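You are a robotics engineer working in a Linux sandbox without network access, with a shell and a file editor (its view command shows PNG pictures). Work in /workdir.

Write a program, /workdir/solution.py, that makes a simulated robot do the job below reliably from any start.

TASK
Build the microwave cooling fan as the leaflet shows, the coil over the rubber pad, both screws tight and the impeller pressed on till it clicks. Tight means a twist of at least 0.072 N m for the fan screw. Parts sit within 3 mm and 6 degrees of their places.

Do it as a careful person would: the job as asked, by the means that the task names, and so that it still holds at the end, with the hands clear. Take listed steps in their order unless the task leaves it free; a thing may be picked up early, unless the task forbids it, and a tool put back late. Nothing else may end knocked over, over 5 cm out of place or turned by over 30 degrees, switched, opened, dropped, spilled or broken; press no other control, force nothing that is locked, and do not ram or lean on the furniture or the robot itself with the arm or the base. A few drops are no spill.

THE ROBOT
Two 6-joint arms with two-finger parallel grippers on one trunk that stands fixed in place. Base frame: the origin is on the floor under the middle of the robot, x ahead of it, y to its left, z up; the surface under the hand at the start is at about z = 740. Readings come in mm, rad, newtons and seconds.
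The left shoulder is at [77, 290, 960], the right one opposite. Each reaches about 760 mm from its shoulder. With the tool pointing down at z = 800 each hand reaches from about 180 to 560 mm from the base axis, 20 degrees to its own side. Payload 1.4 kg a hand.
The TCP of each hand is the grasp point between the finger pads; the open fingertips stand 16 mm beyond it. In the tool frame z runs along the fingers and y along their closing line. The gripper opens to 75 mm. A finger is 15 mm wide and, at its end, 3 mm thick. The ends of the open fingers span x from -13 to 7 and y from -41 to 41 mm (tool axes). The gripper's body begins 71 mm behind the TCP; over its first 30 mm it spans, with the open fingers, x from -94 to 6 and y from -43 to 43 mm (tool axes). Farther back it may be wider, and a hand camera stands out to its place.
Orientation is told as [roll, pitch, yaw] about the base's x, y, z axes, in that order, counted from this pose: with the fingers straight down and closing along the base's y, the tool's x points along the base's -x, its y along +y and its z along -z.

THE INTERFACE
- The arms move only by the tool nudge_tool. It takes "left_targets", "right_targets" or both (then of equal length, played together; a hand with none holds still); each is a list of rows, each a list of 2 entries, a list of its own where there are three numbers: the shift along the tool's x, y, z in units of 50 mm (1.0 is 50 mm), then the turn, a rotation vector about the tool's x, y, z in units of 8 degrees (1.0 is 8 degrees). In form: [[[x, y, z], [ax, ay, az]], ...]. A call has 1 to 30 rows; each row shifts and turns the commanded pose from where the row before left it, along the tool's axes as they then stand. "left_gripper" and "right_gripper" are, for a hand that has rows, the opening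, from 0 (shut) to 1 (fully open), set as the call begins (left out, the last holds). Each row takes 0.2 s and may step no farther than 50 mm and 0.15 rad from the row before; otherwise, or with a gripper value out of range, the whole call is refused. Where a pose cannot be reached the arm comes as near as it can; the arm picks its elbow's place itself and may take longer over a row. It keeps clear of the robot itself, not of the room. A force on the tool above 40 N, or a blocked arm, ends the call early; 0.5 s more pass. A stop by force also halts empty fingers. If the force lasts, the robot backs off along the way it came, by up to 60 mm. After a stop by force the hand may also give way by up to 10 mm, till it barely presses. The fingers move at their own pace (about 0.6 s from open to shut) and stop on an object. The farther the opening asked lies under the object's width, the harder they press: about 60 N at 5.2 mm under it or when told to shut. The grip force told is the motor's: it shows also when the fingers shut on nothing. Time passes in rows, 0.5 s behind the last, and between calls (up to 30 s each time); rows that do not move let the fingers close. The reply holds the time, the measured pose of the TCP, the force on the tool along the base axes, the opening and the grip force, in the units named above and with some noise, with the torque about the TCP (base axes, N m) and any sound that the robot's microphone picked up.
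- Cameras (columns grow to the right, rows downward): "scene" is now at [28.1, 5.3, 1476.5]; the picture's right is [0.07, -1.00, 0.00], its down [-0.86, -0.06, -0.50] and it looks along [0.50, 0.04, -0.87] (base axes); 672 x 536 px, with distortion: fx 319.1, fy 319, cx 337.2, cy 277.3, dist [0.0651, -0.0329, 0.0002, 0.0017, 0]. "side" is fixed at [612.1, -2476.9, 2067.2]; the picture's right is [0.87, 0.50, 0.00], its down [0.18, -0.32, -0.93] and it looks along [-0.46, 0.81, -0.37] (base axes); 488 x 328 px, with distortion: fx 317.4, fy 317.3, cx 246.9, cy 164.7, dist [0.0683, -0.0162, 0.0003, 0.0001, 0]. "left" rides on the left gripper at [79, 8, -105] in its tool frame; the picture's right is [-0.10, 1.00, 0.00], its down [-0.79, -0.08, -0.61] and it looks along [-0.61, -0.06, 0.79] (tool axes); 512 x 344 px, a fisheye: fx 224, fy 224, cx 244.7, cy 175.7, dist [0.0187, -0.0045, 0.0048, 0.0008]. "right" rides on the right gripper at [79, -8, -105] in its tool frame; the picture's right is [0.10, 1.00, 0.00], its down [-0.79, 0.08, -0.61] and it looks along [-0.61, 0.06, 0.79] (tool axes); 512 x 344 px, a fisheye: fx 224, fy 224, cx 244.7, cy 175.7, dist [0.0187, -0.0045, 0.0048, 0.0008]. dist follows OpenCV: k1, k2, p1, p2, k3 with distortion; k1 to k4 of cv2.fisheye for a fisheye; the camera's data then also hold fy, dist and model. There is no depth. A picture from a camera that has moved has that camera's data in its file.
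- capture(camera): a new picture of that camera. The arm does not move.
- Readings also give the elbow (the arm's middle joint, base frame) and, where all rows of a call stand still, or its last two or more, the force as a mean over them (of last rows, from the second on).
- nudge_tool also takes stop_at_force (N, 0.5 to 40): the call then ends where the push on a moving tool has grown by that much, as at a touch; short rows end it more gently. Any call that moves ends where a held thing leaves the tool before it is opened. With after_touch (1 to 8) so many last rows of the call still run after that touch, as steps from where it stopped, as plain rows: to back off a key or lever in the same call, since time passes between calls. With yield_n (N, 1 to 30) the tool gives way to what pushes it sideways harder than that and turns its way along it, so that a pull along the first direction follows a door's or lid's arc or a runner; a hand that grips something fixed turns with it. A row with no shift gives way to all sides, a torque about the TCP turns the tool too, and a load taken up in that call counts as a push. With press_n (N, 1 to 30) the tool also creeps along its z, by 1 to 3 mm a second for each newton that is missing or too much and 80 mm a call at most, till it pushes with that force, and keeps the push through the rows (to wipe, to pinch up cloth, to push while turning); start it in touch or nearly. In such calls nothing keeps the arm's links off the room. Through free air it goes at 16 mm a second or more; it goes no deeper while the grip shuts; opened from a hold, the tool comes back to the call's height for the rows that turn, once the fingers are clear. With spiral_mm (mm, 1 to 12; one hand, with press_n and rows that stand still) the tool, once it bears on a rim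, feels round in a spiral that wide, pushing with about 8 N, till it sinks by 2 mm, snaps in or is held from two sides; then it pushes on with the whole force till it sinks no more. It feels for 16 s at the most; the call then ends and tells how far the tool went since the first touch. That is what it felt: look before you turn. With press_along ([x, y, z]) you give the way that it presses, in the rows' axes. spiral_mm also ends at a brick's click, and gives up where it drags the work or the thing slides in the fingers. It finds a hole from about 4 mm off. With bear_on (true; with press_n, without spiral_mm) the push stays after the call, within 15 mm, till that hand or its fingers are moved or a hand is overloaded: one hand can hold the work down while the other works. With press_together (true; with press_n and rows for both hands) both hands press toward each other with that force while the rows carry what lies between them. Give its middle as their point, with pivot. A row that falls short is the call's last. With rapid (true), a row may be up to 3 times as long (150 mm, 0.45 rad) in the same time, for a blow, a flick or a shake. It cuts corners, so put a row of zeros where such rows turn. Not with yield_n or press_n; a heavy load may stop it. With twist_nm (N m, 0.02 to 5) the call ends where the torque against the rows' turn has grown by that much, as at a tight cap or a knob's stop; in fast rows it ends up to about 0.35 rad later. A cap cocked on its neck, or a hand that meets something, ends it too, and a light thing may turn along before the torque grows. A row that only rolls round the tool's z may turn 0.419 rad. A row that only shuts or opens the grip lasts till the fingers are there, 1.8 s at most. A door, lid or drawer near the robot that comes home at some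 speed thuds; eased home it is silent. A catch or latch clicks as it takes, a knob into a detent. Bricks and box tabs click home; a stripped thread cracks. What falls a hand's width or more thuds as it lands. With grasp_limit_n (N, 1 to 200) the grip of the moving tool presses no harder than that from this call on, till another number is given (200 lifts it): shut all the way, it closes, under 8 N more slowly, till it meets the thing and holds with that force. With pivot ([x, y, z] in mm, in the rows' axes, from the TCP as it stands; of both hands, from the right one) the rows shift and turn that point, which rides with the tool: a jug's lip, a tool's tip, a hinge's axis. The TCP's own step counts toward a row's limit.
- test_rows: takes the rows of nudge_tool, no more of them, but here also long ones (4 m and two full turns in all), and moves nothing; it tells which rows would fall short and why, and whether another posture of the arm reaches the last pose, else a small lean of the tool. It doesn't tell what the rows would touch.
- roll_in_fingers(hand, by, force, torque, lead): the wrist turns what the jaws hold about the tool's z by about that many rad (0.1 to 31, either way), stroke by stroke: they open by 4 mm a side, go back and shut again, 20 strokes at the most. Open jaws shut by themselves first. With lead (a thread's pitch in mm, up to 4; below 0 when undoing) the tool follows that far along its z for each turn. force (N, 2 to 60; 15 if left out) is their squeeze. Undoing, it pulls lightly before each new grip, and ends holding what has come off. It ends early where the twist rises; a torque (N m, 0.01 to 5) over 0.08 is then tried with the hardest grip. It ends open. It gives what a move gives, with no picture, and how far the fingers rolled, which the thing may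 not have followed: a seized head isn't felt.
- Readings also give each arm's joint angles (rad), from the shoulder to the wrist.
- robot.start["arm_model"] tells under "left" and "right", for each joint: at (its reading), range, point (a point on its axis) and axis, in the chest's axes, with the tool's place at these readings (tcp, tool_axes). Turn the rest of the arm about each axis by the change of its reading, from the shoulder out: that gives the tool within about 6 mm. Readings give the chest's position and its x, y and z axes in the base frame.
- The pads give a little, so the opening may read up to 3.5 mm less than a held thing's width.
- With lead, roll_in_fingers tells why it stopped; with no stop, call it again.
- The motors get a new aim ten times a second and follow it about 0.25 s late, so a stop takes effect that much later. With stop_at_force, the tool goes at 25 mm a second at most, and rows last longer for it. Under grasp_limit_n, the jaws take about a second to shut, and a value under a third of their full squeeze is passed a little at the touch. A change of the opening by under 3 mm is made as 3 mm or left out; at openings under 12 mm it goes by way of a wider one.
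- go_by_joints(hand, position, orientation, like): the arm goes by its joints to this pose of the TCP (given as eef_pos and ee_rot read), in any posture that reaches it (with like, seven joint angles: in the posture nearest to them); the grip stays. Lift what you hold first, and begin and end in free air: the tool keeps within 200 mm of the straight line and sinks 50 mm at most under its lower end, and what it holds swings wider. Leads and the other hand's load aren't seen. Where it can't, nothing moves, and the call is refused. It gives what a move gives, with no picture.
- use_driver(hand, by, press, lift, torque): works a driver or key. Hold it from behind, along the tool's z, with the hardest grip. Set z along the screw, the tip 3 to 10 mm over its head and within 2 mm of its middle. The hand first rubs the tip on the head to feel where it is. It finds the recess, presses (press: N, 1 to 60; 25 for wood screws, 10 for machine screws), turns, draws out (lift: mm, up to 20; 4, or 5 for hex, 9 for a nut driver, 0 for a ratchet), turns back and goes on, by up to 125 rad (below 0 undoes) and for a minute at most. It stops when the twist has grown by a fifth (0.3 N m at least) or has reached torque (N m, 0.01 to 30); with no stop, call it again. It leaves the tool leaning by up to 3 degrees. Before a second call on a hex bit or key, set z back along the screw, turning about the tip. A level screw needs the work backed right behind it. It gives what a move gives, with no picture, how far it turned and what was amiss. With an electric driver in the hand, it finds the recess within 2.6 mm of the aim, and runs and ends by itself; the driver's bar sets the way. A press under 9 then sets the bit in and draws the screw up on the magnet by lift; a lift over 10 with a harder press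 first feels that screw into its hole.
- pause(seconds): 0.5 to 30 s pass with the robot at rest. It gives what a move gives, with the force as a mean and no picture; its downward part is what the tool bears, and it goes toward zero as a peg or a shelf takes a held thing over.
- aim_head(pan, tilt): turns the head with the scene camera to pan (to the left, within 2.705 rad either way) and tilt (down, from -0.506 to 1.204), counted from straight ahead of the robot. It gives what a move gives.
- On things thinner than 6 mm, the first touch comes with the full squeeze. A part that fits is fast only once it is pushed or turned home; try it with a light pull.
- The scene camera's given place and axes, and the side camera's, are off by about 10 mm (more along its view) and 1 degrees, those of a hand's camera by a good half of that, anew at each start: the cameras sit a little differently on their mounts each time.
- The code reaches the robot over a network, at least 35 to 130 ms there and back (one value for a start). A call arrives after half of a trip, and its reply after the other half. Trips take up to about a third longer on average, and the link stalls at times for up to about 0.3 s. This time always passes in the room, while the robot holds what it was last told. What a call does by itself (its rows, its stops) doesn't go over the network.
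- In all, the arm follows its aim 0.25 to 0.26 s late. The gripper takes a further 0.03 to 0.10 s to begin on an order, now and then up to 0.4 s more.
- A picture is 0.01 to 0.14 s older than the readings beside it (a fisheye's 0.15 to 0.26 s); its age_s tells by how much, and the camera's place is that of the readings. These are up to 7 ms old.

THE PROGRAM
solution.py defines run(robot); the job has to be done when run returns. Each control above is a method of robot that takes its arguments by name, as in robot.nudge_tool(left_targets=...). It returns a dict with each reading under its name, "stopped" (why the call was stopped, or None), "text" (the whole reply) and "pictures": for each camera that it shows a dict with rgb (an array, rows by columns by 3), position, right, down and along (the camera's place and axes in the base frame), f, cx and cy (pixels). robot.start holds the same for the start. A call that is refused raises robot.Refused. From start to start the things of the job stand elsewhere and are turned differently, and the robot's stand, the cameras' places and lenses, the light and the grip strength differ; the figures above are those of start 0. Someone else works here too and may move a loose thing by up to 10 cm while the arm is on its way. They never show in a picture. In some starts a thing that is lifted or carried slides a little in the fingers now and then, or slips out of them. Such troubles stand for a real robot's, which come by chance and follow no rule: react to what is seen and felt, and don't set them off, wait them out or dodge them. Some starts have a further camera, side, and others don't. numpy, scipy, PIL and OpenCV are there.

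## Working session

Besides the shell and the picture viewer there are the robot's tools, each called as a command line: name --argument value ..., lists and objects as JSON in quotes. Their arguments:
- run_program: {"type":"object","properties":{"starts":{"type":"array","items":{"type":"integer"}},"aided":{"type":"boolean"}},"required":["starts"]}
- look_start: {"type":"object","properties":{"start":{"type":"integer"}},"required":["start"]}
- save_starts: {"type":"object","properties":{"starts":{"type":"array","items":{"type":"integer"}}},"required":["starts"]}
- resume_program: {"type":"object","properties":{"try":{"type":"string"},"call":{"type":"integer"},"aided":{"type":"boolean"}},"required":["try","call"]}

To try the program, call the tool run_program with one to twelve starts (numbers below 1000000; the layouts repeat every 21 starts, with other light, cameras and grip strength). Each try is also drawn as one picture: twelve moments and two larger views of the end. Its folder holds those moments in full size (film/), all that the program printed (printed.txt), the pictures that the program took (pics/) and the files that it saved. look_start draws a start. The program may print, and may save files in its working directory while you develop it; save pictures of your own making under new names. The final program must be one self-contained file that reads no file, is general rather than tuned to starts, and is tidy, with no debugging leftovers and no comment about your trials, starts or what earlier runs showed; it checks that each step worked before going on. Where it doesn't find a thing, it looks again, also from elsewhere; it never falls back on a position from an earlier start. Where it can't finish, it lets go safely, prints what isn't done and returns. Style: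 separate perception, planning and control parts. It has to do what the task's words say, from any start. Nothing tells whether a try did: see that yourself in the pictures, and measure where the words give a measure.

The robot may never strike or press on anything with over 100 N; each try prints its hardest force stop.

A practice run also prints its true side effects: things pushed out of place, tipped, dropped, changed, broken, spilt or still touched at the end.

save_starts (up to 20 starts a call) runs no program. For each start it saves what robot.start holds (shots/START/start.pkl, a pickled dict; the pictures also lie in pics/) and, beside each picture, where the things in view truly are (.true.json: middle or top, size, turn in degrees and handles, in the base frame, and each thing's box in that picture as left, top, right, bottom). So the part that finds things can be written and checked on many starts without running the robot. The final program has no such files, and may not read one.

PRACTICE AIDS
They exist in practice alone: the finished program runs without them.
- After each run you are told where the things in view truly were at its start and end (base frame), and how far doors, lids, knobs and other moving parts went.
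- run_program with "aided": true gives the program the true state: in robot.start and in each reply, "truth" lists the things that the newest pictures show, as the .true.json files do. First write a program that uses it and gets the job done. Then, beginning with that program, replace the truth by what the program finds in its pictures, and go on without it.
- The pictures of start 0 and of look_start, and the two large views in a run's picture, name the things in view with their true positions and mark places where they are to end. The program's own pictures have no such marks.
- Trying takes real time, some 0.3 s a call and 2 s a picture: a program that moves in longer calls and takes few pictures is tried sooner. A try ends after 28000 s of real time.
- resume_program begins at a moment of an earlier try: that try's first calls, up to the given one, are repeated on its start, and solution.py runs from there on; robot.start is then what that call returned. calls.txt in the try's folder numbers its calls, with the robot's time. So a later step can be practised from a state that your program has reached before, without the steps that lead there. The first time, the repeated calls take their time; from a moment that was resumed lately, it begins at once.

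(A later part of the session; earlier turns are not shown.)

```bash
cd /workdir && cat src/70_scout.py src/80_handle.py src/85_screw.py src/90_job.py
```

```text
# ======================================================================
# Control: moving about and looking round
# ======================================================================

class Crew:
    """The two arms at the bench. One works while the other waits at its side."""

    # Poses of the left hand (x, y, yaw, pitch), high and near the robot; the right hand's are mirrored.
    WAITING = (255, 470, 0.5, 0.0)
    FIRST_VIEWS = ((300, 400, 0, -0.55), (320, 270, -0.5, -0.35), (290, 240, 0, 0.1), (330, 110, 0, -0.55),
                   (300, 40, -0.9, 0), (275, 300, 0, -0.1), WAITING)
    HEIGHT = 950.0

    def __init__(self, robot):
        self.arms = [Arm(robot, side) for side in SIDES]
        self.bench = Bench()
        self.pictures = []
        self.working = None

    def posture(self, arm, x, y, yaw, pitch):
        side = np.sign(arm.kinematics.root[1])
        return arm.calibration.joints(tool_pose((x, side * y, self.HEIGHT), side * yaw, pitch))[0]

    def travel(self, arm, joints, opening=None):
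        """Brings an arm to a posture, over all that stands on the bench."""
        if self.working not in (None, arm):
            self.withdraw()
        self.working = arm
        arm.resynchronise()
        widest = max(opening or 0, arm.opening)
        arm.follow(plan_transit(arm.calibration, self.bench.relief(), arm.joints, joints, widest, arm.load), opening=opening)

    def approach(self, arm, tool, opening=None):
        joints, margin = arm.calibration.joints(tool)
        if margin < 0.01:
            raise Failed(f"the {arm.side} arm does not reach there")
        self.travel(arm, joints, opening)

    def withdraw(self):
        if self.working:
            self.travel(self.working, self.posture(self.working, *self.WAITING))
            self.working = None

    def view(self, arm, target, distance, earlier=()):
        """A picture of a place, in a list; the list is empty if this arm cannot look there."""
        postures = np.array([picture.joints for picture in earlier if picture.arm is arm])
        joints = plan_view(arm, target, self.bench.relief(), distance, postures)
        if joints is None:
            return []
        self.travel(arm, joints, Hand.FULL_OPENING)
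        return [arm.photograph()]

    def views(self, target, distances):
        """Pictures of a place from several sides, by the working arm or else by the other."""
        pictures = []
        for arm in sorted(self.arms, key=lambda arm: arm is not self.working):
            for distance in distances[len(pictures):]:
                pictures += self.view(arm, target, distance, pictures)
        return pictures

    def wake(self):
        """Brings both arms to their sides, and finds how their cameras sit."""
        for arm in self.arms:
            arm.resynchronise()
            arm.follow(joint_line(arm.joints, self.posture(arm, *self.WAITING)), opening=Hand.FULL_OPENING)
            wide = arm.photograph()
            arm.grip(35)
            arm.calibration.find_mount([wide, arm.photograph()])

    def glance(self):
        """Finds the base and the leaflet from near the robot, before any hand goes out over the bench."""
        for arm in self.arms:
            pictures = []
            for view in self.FIRST_VIEWS:
                arm.follow(joint_line(arm.joints, self.posture(arm, *view)), opening=Hand.FULL_OPENING)
                pictures.append(arm.photograph())
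            arm.calibration.find_tint(pictures)
            self.pictures += pictures
        self.bench.find_base(self.pictures)
        self.bench.refine(self.pictures, 16)
        self.bench.clutter, self.bench.bare = map_clutter(self.pictures, self.bench.things)
        self.bench.clutter[self.bench.clutter > TABLE_Z + 25] += 55

    def tour(self):
        """Looks at the base from many postures, which calibrates the arms, and over the whole bench."""
        for arm in self.arms:
            pictures = []
            for distance in (290, 330, 270, 310):
                pictures += self.view(arm, self.bench.base.middle, distance, pictures)
            self.pictures += pictures
            for _ in range(3):
                self.pictures += self.view(arm, least_seen(arm, self.bench, self.pictures), 290)
        self.bench.refine(self.pictures, 8)
        self.bench.survey(self.pictures)
        self.bench.refine(self.pictures, 2)
        self.bench.clutter, self.bench.bare = map_clutter(self.pictures, self.bench.things)

    def seek(self, part, near=None):
        """Looks for a missing part: round a place, then in the first pictures, then afresh all over the bench."""
        bench, wanted = self.bench, self.bench.missing(part)
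        if near is not None:
            bench.find(part, self.views(np.r_[near[:2], TABLE_Z], (280, 250)), Chart.around(near, 140))
        if bench.missing(part) == wanted:
            bench.find(part, self.pictures, ignored=bench.vacated)
        if bench.missing(part) == wanted:
            pictures = []
            for arm in sorted(self.arms, key=lambda arm: arm is not self.working):
                for _ in range(5):
                    pictures += self.view(arm, least_seen(arm, bench, pictures), 270)
            bench.find(part, pictures)


# ======================================================================
# Control: handling the parts
# ======================================================================

SOFT_SQUEEZE = 10.0
GAP = 5.0


class Gone(Failed):
    """A thing is not where it was last seen."""

    def __init__(self, thing):
        super().__init__(f"the {thing.part.name} is not where it was")
        self.thing = thing


def pick(crew, grasp):
    """Takes a loose thing up. Returns False, with empty fingers, if it lies otherwise than planned for."""
    arm, thing, bench = grasp.arm, grasp.thing, crew.bench
    crew.approach(arm, moved(grasp.tool, PICK_HOVER * UP), grasp.opening)
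    planned = thing.frame
    if not bench.follow(thing, arm.photograph(), (9, 24)):
        raise Gone(thing)
    change = to_twist(inverse(planned) @ thing.frame)
    if norm(change[3:]) > 0.2 or norm(change[:3]) > 13:
        return False
    for attempt in range(3):
        in_hand = close_in(bench, grasp)
        error = apply(in_hand, grasp.grip.point) - apply(grasp.in_hand, grasp.grip.point)
        say('   ', now(), 'in hand error', error) #DBG
        if norm(error * (1, 0.6, 0.6)) < 2.0 + 0.8 * attempt:
            break
        arm.rise(16)
    else:
        raise Failed(f"the fingers do not come down round the {thing.part.name}")
    arm.grip(0, grasp_limit_n=SOFT_SQUEEZE if thing.part.soft else 200)
    load = Load(thing.part, grasp.grip, in_hand)
    say('   ', now(), 'closed %.1f %.1f N'%(arm.opening, arm.squeeze), load.in_hand[:3,3]) #DBG
    if not load.least_opening < arm.opening < grasp.grip.width + 1.5 + 12 * bool(grasp.askew):
        raise Failed(f"the fingers did not get hold of the {thing.part.name}")
    bench.remove(thing)
    arm.take(load)
    arm.rise(PICK_HOVER - 6)
    say('   ', now(), 'lifted %.1f %.1f N'%(arm.opening, arm.squeeze), screws(arm.robot, 752)) #DBG
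    if thing.part is SCREW:
        load.settle_screw(arm.photograph())
    return True


def close_in(bench, grasp):
    """Brings the open fingers down round a thing. Returns its pose in the tool's frame."""
    arm, thing = grasp.arm, grasp.thing
    arm.land(arm.hover_for(grasp.tool, GAP * grasp.on_table))
    bench.follow(thing, arm.photograph())
    if arm.trim(grasp.tool, Hand.PAD, 1.0, level=not grasp.on_table) > 4 or not grasp.on_table:
        return inverse(arm.tool) @ thing.frame
    arm.dip(Hand.PAD, apply(grasp.tool, Hand.PAD)[2], 9.0)
    picture = arm.photograph()
    above = Hand.lowest(arm.tool, arm.opening) - Hand.lowest(grasp.tool, arm.opening)
    say('   ', now(), 'contact above %.1f'%above) #DBG
    if abs(above) < 4:
        thing.frame = along_ray(thing.frame, picture.camera[:3, 3], above)
    bench.follow(thing, picture)
    return inverse(arm.tool) @ thing.frame


def set_down(crew, arm, frame):
    """Puts the load on the table in this pose."""
    load = arm.load
    crew.approach(arm, moved(frame @ inverse(load.in_hand), PLACE_HOVER * UP))
    load.resight(arm.photograph())
    arm.glide(moved(frame @ inverse(load.in_hand), 1.0 * UP), speed=60, press=6.0)
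    thing = load.at(arm.tool)
    thing.frame = moved(frame, (thing.frame - frame)[:3, 3] * (1, 1, 0))
    arm.ease()
    arm.release(arm.opening + 18)
    crew.bench.loose.append(thing)
    arm.rise(PICK_HOVER)


class Fitting:
    """Brings the load of an arm onto its guide, and down to its seat."""

    PRESS = 13.0

    def __init__(self, crew, arm, slot, goal):
        self.crew, self.bench, self.arm, self.slot, self.load = crew, crew.bench, arm, slot, arm.load
        self.base = self.bench.base.frame
        self.turned = (inverse(self.base) @ goal)[:3, :3]
        self.sunk = 2.0 if slot.part is SCREW else 3.5
        self.clicked = False

    def tool_for(self, point):
        """The hand's pose that has the part's origin at this point of the base's frame."""
        return self.base @ pose(self.turned, point) @ inverse(self.load.in_hand)

    @property
    def place(self):
        """The part's pose in the base's frame."""
        return inverse(self.base) @ self.arm.tool @ self.load.in_hand

    @property
    def depth(self):
        return self.slot.entry - self.place[2, 3]

    def look(self):
        picture = self.arm.photograph()
        self.load.resight(picture)
        held = self.load.at(picture.tool)
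        self.base = self.bench.sight_base(picture, held)
        if self.base is None:
            raise Gone(self.bench.base)
        for thing in self.bench.built:
            if thing.part is self.slot.guide:
                self.bench.sight_built(picture, self.base, thing, held)
        say('   ', now(), 'look: off entry', self.place[:3,3]-self.bench.entry(self.slot), 'turn', (rotation_vector(self.place[:3,:3]@self.turned.T)*1e3).round(), 'open %.1f'%self.arm.opening, screws(self.arm.robot)) #DBG
        return picture

    def come_over(self):
        """Brings the part over the assembly."""
        self.crew.approach(self.arm, self.tool_for(self.bench.entry(self.slot) * (1, 1, 0) + (self.bench.top + PLACE_HOVER) * UP))
        self.look()

    def touch_down(self):
        """Lowers the part onto its guide as exactly as may be, and rubs it about if it does not sink."""
        arm, entry = self.arm, self.bench.entry(self.slot)
        over = [self.tool_for(entry * (1, 1, 0) + (self.place[2, 3] - 10) * UP)] * bool(self.depth < -32)
        arm.land(*over, arm.hover_for(self.tool_for(entry), GAP), speed=60)
        self.look()
        goal, origin = self.tool_for(self.bench.entry(self.slot)), self.load.in_hand[:3, 3]
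        miss = arm.trim(goal, origin, 0.35, span=POST_X * self.slot.part.keyed)
        arm.dip(origin, apply(goal, origin)[2], self.PRESS)
        say('   ', now(), 'trim miss %.2f dip depth %.1f'%(miss, self.depth), self.place[:3,3]-self.bench.entry(self.slot)) #DBG
        if self.depth < self.sunk:
            arm.rub()
            say('   ', now(), 'rub depth %.1f'%self.depth, self.place[:3,3]-self.bench.entry(self.slot)) #DBG

    def engage(self):
        """Feels for the guide, again and again till the part sinks onto it."""
        arm, slot, load = self.arm, self.slot, self.load
        for attempt in range(7):
            self.touch_down()
            picture = self.look()
            if self.depth > self.sunk and norm((self.place[:3, 3] - self.bench.entry(slot))[:2]) < 3.2:
                return
            if slot.part is IMPELLER and self.press_home():
                return
            if abs(self.depth) < self.sunk:
                touching = along_ray(load.at(arm.tool).frame, picture.camera[:3, 3], 0.7 * self.depth)
                load.in_hand = inverse(arm.tool) @ touching
            arm.rise(13 + max(self.depth, 0))
        raise Failed(f"the {slot.part.name} does not go onto the {slot.guide.name}")

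    def press_home(self):
        """Pushes ever harder. Returns whether the part has clicked."""
        arm = self.arm
        arm.heard = ""
        for force in (10, 16, 22, 28, 33):
            arm.push(force)
            say('   ', now(), 'push', force, self.place[:3,3]-self.slot.frame[:3,3], arm.reply[arm.side+'_ft_force']) #DBG
            if "click" in arm.heard:
                break
        arm.ease(5)
        self.clicked = "click" in arm.heard
        return self.clicked

    def seat(self):
        """Slides the part down its guide, shaking it free where it sticks."""
        arm, slot = self.arm, self.slot
        if slot.part is IMPELLER:
            return self.clicked or self.press_home()
        if slot.part is SCREW:
            return
        arm.glide(self.tool_for(slot.frame[:3, 3] + UP), speed=50, press=7.0)
        for attempt in range(3):
            say('   ', now(), 'seat', self.place[:3,3]-slot.frame[:3,3], arm.reply[arm.side+'_ft_force']) #DBG
            if self.place[2, 3] < slot.seat + (1.0 if slot.part is BLUE_BRIDGE else 4.0):
                return
            arm.rub()
            arm.push(6.0 + 3 * attempt)
        say('    NOT SEATED') #DBG

    def let_go(self):
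        arm = self.arm
        self.look() #DBG
        self.bench.built.append(Thing(self.slot.part, self.slot.frame @ pose(self.turned if self.slot.part is IMPELLER else None)))
        arm.ease()
        arm.release(self.load.grip.width + RELEASE_ROOM)
        arm.rise(max(TABLE_Z + self.bench.top + 12 - Hand.lowest(arm.tool, arm.opening), 25))
        picture = arm.photograph()
        base = self.bench.sight_base(picture)
        if base is not None:
            self.bench.sight_built(picture, base, self.bench.built[-1])


class Screwing:
    """Turns a standing screw down with the fingers, till they slip on its head with a twist that is tight enough."""

    WIDE = 22.0

    def __init__(self, crew, screw):
        self.crew, self.bench, self.screw = crew, crew.bench, screw
        self.swing = plan_screwing(crew.arms, crew.bench, screw)
        if self.swing is None:
            raise Failed("no hand can turn the screw where it stands")
        self.arm, self.base = self.swing.arm, self.bench.base.frame
        self.stance = None
        say(now(), 'SWING', self.arm.side, self.swing.rolls[[0,-1]], np.array(self.swing.info)) #DBG

    @property
    def foot(self):
        return apply(self.base, np.r_[self.screw.frame[:2, 3], BRIDGE_TOP])

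    def look(self):
        picture = self.arm.photograph()
        self.base = self.bench.sight_base(picture)
        if self.base is None:
            raise Gone(self.bench.base)
        self.bench.sight_screw(picture, self.base, self.screw)

    def path(self):
        return wrist_path(self.arm, self.stance, self.foot, self.swing.rolls)

    def come_round(self):
        """Brings the open fingers down round the head, a little over the bridge."""
        arm, tool = self.arm, self.arm.calibration.tool(self.swing.joints)
        self.crew.approach(arm, raised(arm.calibration, tool, 36), self.WIDE)
        self.look()
        tool = moved(tool, self.foot - apply(tool, SCREW_PAD))
        tool = moved(tool, (self.foot[2] + 5.0 - Hand.lowest(tool, SCREW_OPENING)) * UP)
        arm.land(raised(arm.calibration, tool, 12), tool, speed=60)
        self.stance = arm.joints
        self.look()

    def stroke(self, aim, press=0.0):
        """Goes back with open fingers, grips and turns. Returns the twist that the wrist exerts at the end."""
        arm, path = self.arm, self.path()
        free = arm.sweep(path[path[:, 5] < arm.joints[5] - 0.04][::-1], SCREW_OPENING)
        back = apply(arm.tool, SCREW_PAD) - self.foot #DBG
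        twist = arm.sweep(path[1:], aim, press)
        f=lambda v:' '.join('%.1f'%x for x in v) #DBG
        say('   ', now(), 't%.0f'%arm.reply['t'], 'back', f(back), 'end', f(apply(arm.tool, SCREW_PAD) - self.foot), 'aim %.1f held %.1f %.0fN'%(aim,arm.opening,arm.squeeze), 'low %.1f'%(Hand.lowest(arm.tool,arm.opening)-self.foot[2]), 'twist %.3f free %.3f'%(twist,free), screws(arm.robot)) #DBG
        return twist

    def touch_bridge(self):
        arm = self.arm
        arm.sweep(self.path()[len(self.swing.rolls) // 2:][::-1], 12.5)
        arm.dip(SCREW_PAD, apply(arm.tool, SCREW_PAD)[2] + self.foot[2] - Hand.lowest(arm.tool, arm.opening), 8.0)
        arm.ease()
        self.stance = arm.joints
        say('    touched', Hand.lowest(arm.tool,arm.opening)-self.foot[2]) #DBG

    def run(self):
        self.come_round()
        for _ in range(5):
            self.stroke(6.8, press=6.0)
        self.touch_bridge()
        self.look()
        for count in range(int(90 / np.ptp(self.swing.rolls))):
            self.stroke(6.8)
            heights = [t['centre'][2] - 740 for t in self.arm.robot.truth if t['name'] == 'fan screw' and t['centre'][2] > 790]
            if count % 6 == 5:
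                self.touch_bridge()
                self.look()
                if not heights or count > 16 and heights[0] > 80: raise Failed('no progress')
                if heights[0] < 73:
                    if getattr(self, 'home', 0): break
                    self.home = 1
        for aim in SQUEEZES:
            self.stroke(aim)
        self.arm.release(self.WIDE - 4)
        self.arm.rise(42)
        self.look()


# ======================================================================
# The job
# ======================================================================

def fetch(crew, slot):
    """Gets a part for this slot into a hand. Returns the arm and the pose in which the part is to end."""
    bench = crew.bench
    for _ in range(8):
        if not any(thing.part is slot.part for thing in bench.loose):
            crew.seek(slot.part)
        transfer = plan_fetch(crew.arms, bench, slot)
        if transfer is None:
            raise Failed(f"no {slot.part.name} lies within reach")
        grasp = transfer.grasp
        say(now(), 'PLAN', slot.part.name, grasp.arm.side, 'relay' if transfer.relay else '', 'cost %.1f'%transfer.cost, grasp.thing.middle, 'tilt %.2f %.2f'%(np.pi-lean(grasp.tool), np.pi-lean(transfer.goal@inverse(grasp.in_hand))), 'J6 %.1f'%grasp.arm.calibration.joints(transfer.goal@inverse(grasp.in_hand))[0][5], 'grip', grasp.grip.width) #DBG
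        try:
            if not pick(crew, grasp):
                continue
        except Gone:
            say('  GONE') #DBG
            bench.remove(grasp.thing)
            crew.seek(slot.part, grasp.thing.middle)
            continue
        if not transfer.relay:
            return grasp.arm, transfer.goal
        set_down(crew, grasp.arm, transfer.goal)
    raise Failed(f"the {slot.part.name} could not be taken up")


def fill(crew, slot):
    arm, goal = fetch(crew, slot)
    fitting = Fitting(crew, arm, slot, goal)
    fitting.come_over()
    fitting.engage()
    fitting.seat()
    fitting.let_go()
```

```bash
cd /workdir && cat src/50_plan.py src/55_swing.py
```

```text
# ======================================================================
# Planning: free space
# ======================================================================

class Relief:
    """The heights of all that stands on the bench, to keep the hands clear of it."""

    # Grades of clearance: the room (mm) round the fingers and round the hand's casing.
    GRADES = ((1.5, 5.0), (3.0, 8.0), (5.0, 12.0), (8.0, 16.0))
    PENALTY = np.array([np.inf, 3.0, 1.2, 0.3, 0.0])

    def __init__(self, things, clutter, vacated=None):
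        self.heights = clutter.copy()
        for thing in things:
            points = apply(thing.frame, thing.part.shape.skin)
            np.maximum.at(self.heights, BENCH.cells(points), points[:, 2].astype(np.float32))
        if vacated is not None:
            footprint = np.zeros(BENCH.size, np.uint8)
            cells = BENCH.cells(apply(vacated.frame, vacated.part.shape.skin))
            footprint[cells] = 1
            self.heights[footprint > 0] = 0

    @lru_cache(maxsize=12)
    def widened(self, room):
        return cv2.dilate(self.heights, BENCH.disc(room + 0.6))

    def clears(self, points, room):
        return (points[..., 2] > self.widened(room)[BENCH.cells(points)] + room / 4).all(-1)

    def grade(self, tools, opening):
        """From 0, where the hand would hit something, to 4, where it has ample room."""
        fingers, casing = apply(tools, Hand.finger_points(round(opening))), apply(tools, Hand.casing_points())
        above = casing[..., 2].min(-1) - TABLE_Z
        return sum(self.clears(fingers, near) & self.clears(casing, far) & (above > far) for near, far in self.GRADES)


SHOULDER = np.eye(6)[1]
FOLDED = (-0.14, 2.06, 1.12, np.pi / 2, 0.0)


def joint_line(start, end):
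    return np.linspace(start, end, 3 + int(np.abs(end - start).max() / 0.05))


def straight(calibration, start, end):
    """Joint angles along a straight line of the hand, or None where it is out of reach."""
    twist = to_twist(inverse(start) @ end)
    shares = np.linspace(0, 1, 3 + int(max(norm(twist[:3]), 300 * norm(twist[3:])) / 8))
    path, margins = calibration.joints(np.array([blend(start, end, share) for share in shares]))
    return path if margins.min() > 0.01 else None


def raised(calibration, tool, height):
    """The pose this much higher: straight up as far as that is in easy reach, and the rest by the shoulder."""
    shares = np.linspace(1, 0, 9)
    joints, margins = calibration.joints(np.array([moved(tool, share * height * UP) for share in shares]))
    k = np.argmax(margins >= min(margins[-1], 0.04))
    return calibration.tool(joints[k] + SHOULDER * (1 - shares[k]) * height / calibration.kinematics.jacobian(joints[k])[2, 1])


def plan_transit(calibration, relief, start, end, opening, load=None):
    """A way from one posture to another that keeps the hand, and the points of its load, over everything."""
    def is_free(path, grade, room):
        tools = calibration.tool(path)
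        points = apply(tools, Hand.finger_points(round(opening))[::9] if load is None else load.points)
        return (calibration.kinematics.margin(path).min() > least_margin and relief.grade(tools, opening).min() >= grade
                and relief.clears(points, room).all() and points[..., 2].min() > TABLE_Z + room)

    least_margin = min(0.015, *calibration.kinematics.margin(np.array([start, end]))) - 0.008
    lifts = sorted(itertools.product((0.0, 0.08, 0.16, 0.28, 0.45), repeat=2), key=sum)
    folded = [np.r_[np.clip(q[0], -0.9, 0.9), FOLDED] for q in (start, end)]
    for (grade, room), detour in itertools.product(((4, 14.0), (2, 8.0), (1, 2.0)), ([], folded)):
        for first, second in lifts:
            stops = [start, start - first * SHOULDER, *detour, end - second * SHOULDER, end]
            up, *across, down = (joint_line(*pair) for pair in zip(stops, stops[1:]))
            if is_free(np.vstack(across), grade, room) and (grade == 1 or is_free(np.vstack([up[1:], down[:-1]]), 1, 2.0)):
                return np.vstack([up, *across, down])
    raise Failed("there is no free way for the arm")


def plan_view(arm, target, relief, distance, earlier=()):
    """A posture in which the camera looks at the target, as unlike the earlier postures as may be; or None."""
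    tools = (turn(2, HEADINGS)[:, None] @ turn(1, np.arange(-1.0, 0.4, 0.15)) @ TOOL_DOWN).reshape(-1, 4, 4)
    sight = unit(np.array([-0.2, 0.0, 1.0]))
    tools[:, :3, 3] = target - apply(tools, arm.calibration.mount[:3, 3] + distance * sight)
    joints, margins = arm.calibration.joints(tools)
    costs = 2 + 2 * (tools[:, 2, :3] @ sight) + 0.1 * norm(joints - arm.joints) + 0.03 / np.maximum(margins, 0.01)
    if len(earlier):
        costs -= np.minimum(norm((joints[:, None] - earlier) * (2, 1, 1, 1, 1, 0.5)).min(1), 1.5)
    usable = (margins > 0.08) & (Hand.lowest(tools, Hand.FULL_OPENING) > TABLE_Z + 35)
    if usable.any():
        usable[usable] = relief.grade(moved(tools[usable], -20 * UP), Hand.FULL_OPENING) == 4
    return joints[usable][costs[usable].argmin()] if usable.any() else None


# ======================================================================
# Planning: grasps
# ======================================================================

@dataclass
class Grasp:
    """How a hand takes a thing: the thing's pose in the tool's frame, and how wide the fingers come."""

    arm: object
    thing: Thing
    grip: Grip
    in_hand: np.ndarray
    on_table: bool = False
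    askew: float = 0.0
    opening: float = 0.0
    cost: float = 0.0

    @property
    def tool(self):
        return self.thing.frame @ inverse(self.in_hand)


@dataclass
class Transfer:
    """A grasp and the pose to which it brings the thing: into its slot, or to a better place on the table."""

    grasp: Grasp
    goal: np.ndarray
    cost: float
    relay: bool = False


PITCHES = np.r_[-0.8, -0.76, np.arange(-0.7, 0.75, 0.1)]
MOST_TILT = 0.83
PICK_HOVER = 32.0
PLACE_HOVER = 20.0
RELEASE_ROOM = 7.0
HANDY_SPOT = np.array([340.0, 0.0])


def closing_lines(frame, grip, rough):
    """The ways in which the pads may close. A lying screw is taken with its tip in sight, unless only to move it."""
    if grip.axis is not None:
        lines = frame[:3, grip.axis] * np.array([[1], [-1]])
    elif abs(frame[2, 2]) > 0.9:
        lines = np.c_[np.cos(HEADINGS), np.sin(HEADINGS)] @ frame[:3, :2].T
    else:
        lines = unit(np.cross(UP, frame[:3, 2])) * np.array([[1], [-1]])[:1 + rough]
    return lines[np.abs(lines[:, 2]) < 0.45]


def list_grasps(arm, thing, rough):
    grasps = []
    for grip in thing.part.grips:
        for askew, line in itertools.product(lattice(0.25, grip.swivel * rough)[:, 0], closing_lines(thing.frame, grip, rough)):
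            line = apply(turn(2, askew), line)
            down = unit(line * line[2] - UP)
            point = thing.middle if askew else apply(thing.frame, grip.point)
            tools = pose(np.c_[np.cross(line, down), line, down], point) @ turn(1, PITCHES) @ shift(*-Hand.PAD)
            depths = TABLE_Z - Hand.lowest(tools, grip.width)
            grasps += [Grasp(arm, thing, grip, inverse(moved(tool, depth * UP * (depth > -2))) @ thing.frame, depth > -2, askew)
                       for tool, depth in zip(tools, depths)]
    return grasps


def posture_cost(arm, tools, rise):
    """What speaks against these poses of the hand, each with the line above it; infinite if out of reach."""
    joints, margins = arm.calibration.joints(tools)
    above, margins_above = arm.calibration.joints(moved(tools, rise * UP))
    margins = np.minimum(margins, margins_above)
    tilt = np.arccos(np.clip(-tools[..., 2, 2], -1, 1))
    stretch = np.maximum(1 - np.minimum(arm.kinematics.bend(joints), arm.kinematics.bend(above)) / 0.7, 0)
    return np.where(margins > 0.025, 0.04 / np.maximum(margins, 0.025) + tilt ** 2 + 1.5 * stretch ** 2, np.inf), joints


def usable_grasps(arm, thing, relief, rough=False):
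    """The grasps that this arm reaches, each with the opening that leaves most room."""
    usable = []
    for (grip, askew), group in itertools.groupby(list_grasps(arm, thing, rough), lambda grasp: (grasp.grip, grasp.askew)):
        grasps = list(group)
        tools = thing.frame @ inverse(np.array([grasp.in_hand for grasp in grasps]))
        costs = posture_cost(arm, tools, PICK_HOVER)[0] + grip.cost + abs(askew)
        near = np.flatnonzero(np.isfinite(costs))
        if len(near):
            openings = np.minimum(grip.width + np.array([22, 15, 10]) + 20 * min(abs(askew), 0.6), Hand.FULL_OPENING)
            penalties = np.array([Relief.PENALTY[relief.grade(moved(tools[near], 2 * UP), opening)] for opening in openings])
            usable += [replace(grasps[i], opening=openings[each.argmin()], cost=costs[i] + each.min())
                       for i, each in zip(near, penalties.T) if np.isfinite(each.min())]
    return usable


def plan_transfer(grasps, goals, relief, rise, goal_costs=0.0, precise=False):
    """The best pair of a grasp, all being by one arm, and a goal pose of the thing; or None."""
    if not grasps:
        return None
    tools = goals @ inverse(np.array([grasp.in_hand for grasp in grasps]))[:, None]
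    costs, joints = posture_cost(grasps[0].arm, tools, rise)
    costs += np.array([grasp.cost for grasp in grasps])[:, None] + goal_costs
    if precise:
        costs += np.where(-tools[..., 2, 2] > np.cos(MOST_TILT), 0.6 * np.cos(joints[..., 5]) ** 2, np.inf)
    widths = np.array([grasp.grip.width for grasp in grasps])
    best = Transfer(None, None, np.inf)
    order = np.argsort(costs, axis=None)[:3000]
    for batch in np.array_split(order, 1 + len(order) // 100):
        rows, columns = np.unravel_index(batch, costs.shape)
        totals = costs[rows, columns]
        if not totals[0] < best.cost:
            break
        for width in set(widths[rows[np.isfinite(totals)]]):
            same = (widths[rows] == width) & np.isfinite(totals)
            opening = min(width + RELEASE_ROOM, Hand.FULL_OPENING)
            totals[same] += Relief.PENALTY[relief.grade(moved(tools[rows[same], columns[same]], 4 * UP), opening)]
        k = totals.argmin()
        if totals[k] < best.cost:
            best = Transfer(grasps[rows[k]], goals[columns[k]], totals[k])
    return best if best.grasp else None


def plan_fitting(grasps, slot, bench, relief):
    """The best way to bring a thing straight into its slot, or None."""
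    angles = np.arange(0, 2 * np.pi - 0.01, slot.part.period) if slot.part.keyed else HEADINGS
    rise = bench.top + PLACE_HOVER - slot.seat
    return plan_transfer(grasps, bench.base.frame @ slot.frame @ turn(2, angles), relief, rise, precise=True)


def free_spots(bench, relief, radius, count):
    """Roomy places on the bare table that both arms reach well."""
    centres = BENCH.centres()
    room = depth_inside(bench.bare & (relief.heights == 0)) - radius
    costs = norm(centres - HANDY_SPOT) / 120 - np.minimum(room, 45) / 15 + 100 * (room < 12)
    spots = []
    for _ in range(count):
        spots.append(centres[np.unravel_index(costs.argmin(), costs.shape)])
        costs[norm(centres - spots[-1]) < 110] = np.inf
    return spots


def plan_relay(grasp_sets, arms, bench, relief, slot):
    """The best way to set a thing down where it is easier to bring into its slot, or None."""
    part, goals, goal_costs = slot.part, [], []
    is_round = not part.keyed and lean(part.rest) < 1
    for spot in free_spots(bench, relief, part.shape.ball[1], 2):
        for index, yaw in enumerate(HEADINGS):
            thing = Thing(part, planar(0, 0, yaw) @ part.rest)
            thing.frame = moved(thing.frame, np.r_[spot - thing.middle[:2], 0])
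            if index == 0 or not is_round:
                onward = cheapest(plan_fitting(usable_grasps(arm, thing, relief), slot, bench, relief) for arm in arms)
            goals.append(thing.frame)
            goal_costs.append(onward.cost if onward else 12.0)
    best = cheapest(plan_transfer(grasps, np.array(goals), relief, PICK_HOVER, np.array(goal_costs)) for grasps in grasp_sets)
    return best and replace(best, relay=True, cost=0.5 * best.cost + 1.5)


def plan_fetch(arms, bench, slot):
    """The best next move toward filling a slot, or None."""
    things, options = [thing for thing in bench.loose if thing.part is slot.part], []
    for lenient, relay in itertools.product((False, True), repeat=2):
        for thing in things:
            relief = bench.relief(thing, lenient)
            sets = [usable_grasps(arm, thing, relief, rough=relay) for arm in arms]
            best = (plan_relay(sets, arms, bench, relief, slot) if relay and any(sets) else
                    cheapest(plan_fitting(grasps, slot, bench, relief) for grasps in sets))
            options.append(best and replace(best, cost=best.cost + lenient))
        if cheapest(options) and cheapest(options).cost < 2.2 + 1.5 * relay + lenient:
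            break
    return cheapest(options)


def cheapest(transfers):
    return min(filter(None, transfers), key=lambda transfer: transfer.cost, default=None)


def least_seen(arm, bench, pictures):
    """The place on this arm's side of the bench where one more picture adds most."""
    centres = BENCH.centres()
    sharpness = np.sqrt(BENCH.fuse(pictures, [picture.clear for picture in pictures], BARE, 1)[1])
    table = (cv2.blur(bench.bare.astype(np.float32), (41, 41)) > 0.4) & (norm(centres - bench.base.middle[:2]) < 440)
    own = table & (centres[..., 1] * np.sign(arm.kinematics.root[1]) > -20)
    gain = cv2.blur(own * np.maximum(1 - sharpness, 0) ** 2, (111, 111))
    gain[~own | (norm(centres - arm.kinematics.root[:2]) > 640)] = 0
    return np.r_[centres[np.unravel_index(gain.argmax(), gain.shape)], TABLE_Z]


# ======================================================================
# Planning: turning a screw with the wrist
# ======================================================================

SCREW_PAD = np.array([2.5, 0.0, 14.0])
SCREW_OPENING = 15.5


@dataclass
class Swing:
    """A posture round a screw, and the range of the last joint over which the wrist alone can turn it."""

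    arm: object
    joints: np.ndarray
    rolls: np.ndarray
    cost: float


def wrist_path(arm, joints, axis, rolls):
    """Postures that differ in the wrist alone, one for each roll, and keep the pads on a vertical axis."""
    path = np.tile(joints, (len(rolls), 1))
    path[:, 5] = rolls
    for _ in range(5):
        pads = apply(arm.calibration.tool(path), SCREW_PAD)
        effects = arm.kinematics.jacobian(path, pads)[:, :2, 3:5]
        path[:, 3:5] += np.linalg.solve(effects, (axis - pads)[:, :2, None])[..., 0]
    return path


def plan_swing(arm, foot, obstacles, relief):
    """The best strokes round a screw that stands on this spot, among these points of the assembly; or None."""
    outward = foot - arm.kinematics.root
    facing = turn(2, np.arctan2(outward[1], outward[0]))
    upright = turn(1, -np.arctan2(Kinematics.HAND[0] + SCREW_PAD[0], Kinematics.HAND[2] + SCREW_PAD[2])) @ TOOL_DOWN
    rolls, swings = np.arange(-1.95, 2.0, 0.1), []
    for forward, sideways in itertools.product(np.arange(-0.12, 0.45, 0.06), (-0.08, 0, 0.08)):
        tool = shift(*foot + 3 * UP) @ facing @ turn(1, -forward) @ turn(0, sideways) @ upright @ shift(*-SCREW_PAD)
        joints, margin = arm.calibration.joints(tool)
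        if min(margin, arm.calibration.joints(moved(tool, 18 * UP))[1]) < 0.025:
            continue
        path = wrist_path(arm, joints, foot, rolls)
        tools = arm.calibration.tool(path)
        lowest = Hand.lowest(tools, SCREW_OPENING)
        highest = apply(tools, [(SCREW_PAD[0], y, Hand.TIP + Hand.SKIN) for y in (-4.3, 4.3)])[..., 2].max(-1)
        tools[:, 2, 3] += foot[2] - lowest
        room = Hand.shape(SCREW_OPENING).distance(apply(inverse(tools), obstacles)).min(-1)
        usable = (room > 0.3) & (arm.kinematics.margin(path) > 0.02) & (relief.grade(moved(tools, 35 * UP), SCREW_OPENING) > 0)
        stretch = 4 * max(1 - arm.kinematics.bend(joints) / 0.65, 0)
        for first, last in itertools.combinations(range(len(rolls)), 2):
            window = slice(first, last + 1)
            if 5 <= last - first <= 18 and usable[window].all():
                cover = SCREW_HEAD - highest[window].max() + lowest[window].min()
                cost = (15 / (last - first) + 0.8 * max(3.2 - cover, 0) ** 2 + stretch ** 2
                        + 0.25 * max(2.5 - room[window].min(), 0) ** 2)
                swings.append(Swing(arm, path[(first + last) // 2], rolls[window], cost))
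                swings[-1].info=(forward,sideways,cover,room[window].min(),arm.kinematics.bend(joints)) #DBG
    return cheapest(swings)


def plan_screwing(arms, bench, screw):
    """The best way to turn a screw that stands in its place in the assembly, or None."""
    others = [thing for thing, built in zip(bench.assembly[1:], bench.built) if built is not screw]
    foot = apply(bench.base.frame, np.r_[screw.frame[:2, 3], BRIDGE_TOP])
    points = np.vstack([apply(thing.frame, thing.part.shape.skin) for thing in others])
    obstacles = points[points[:, 2] > foot[2] + 1.5][::3]
    return cheapest(plan_swing(arm, foot, obstacles, bench.relief()) for arm in arms)
```

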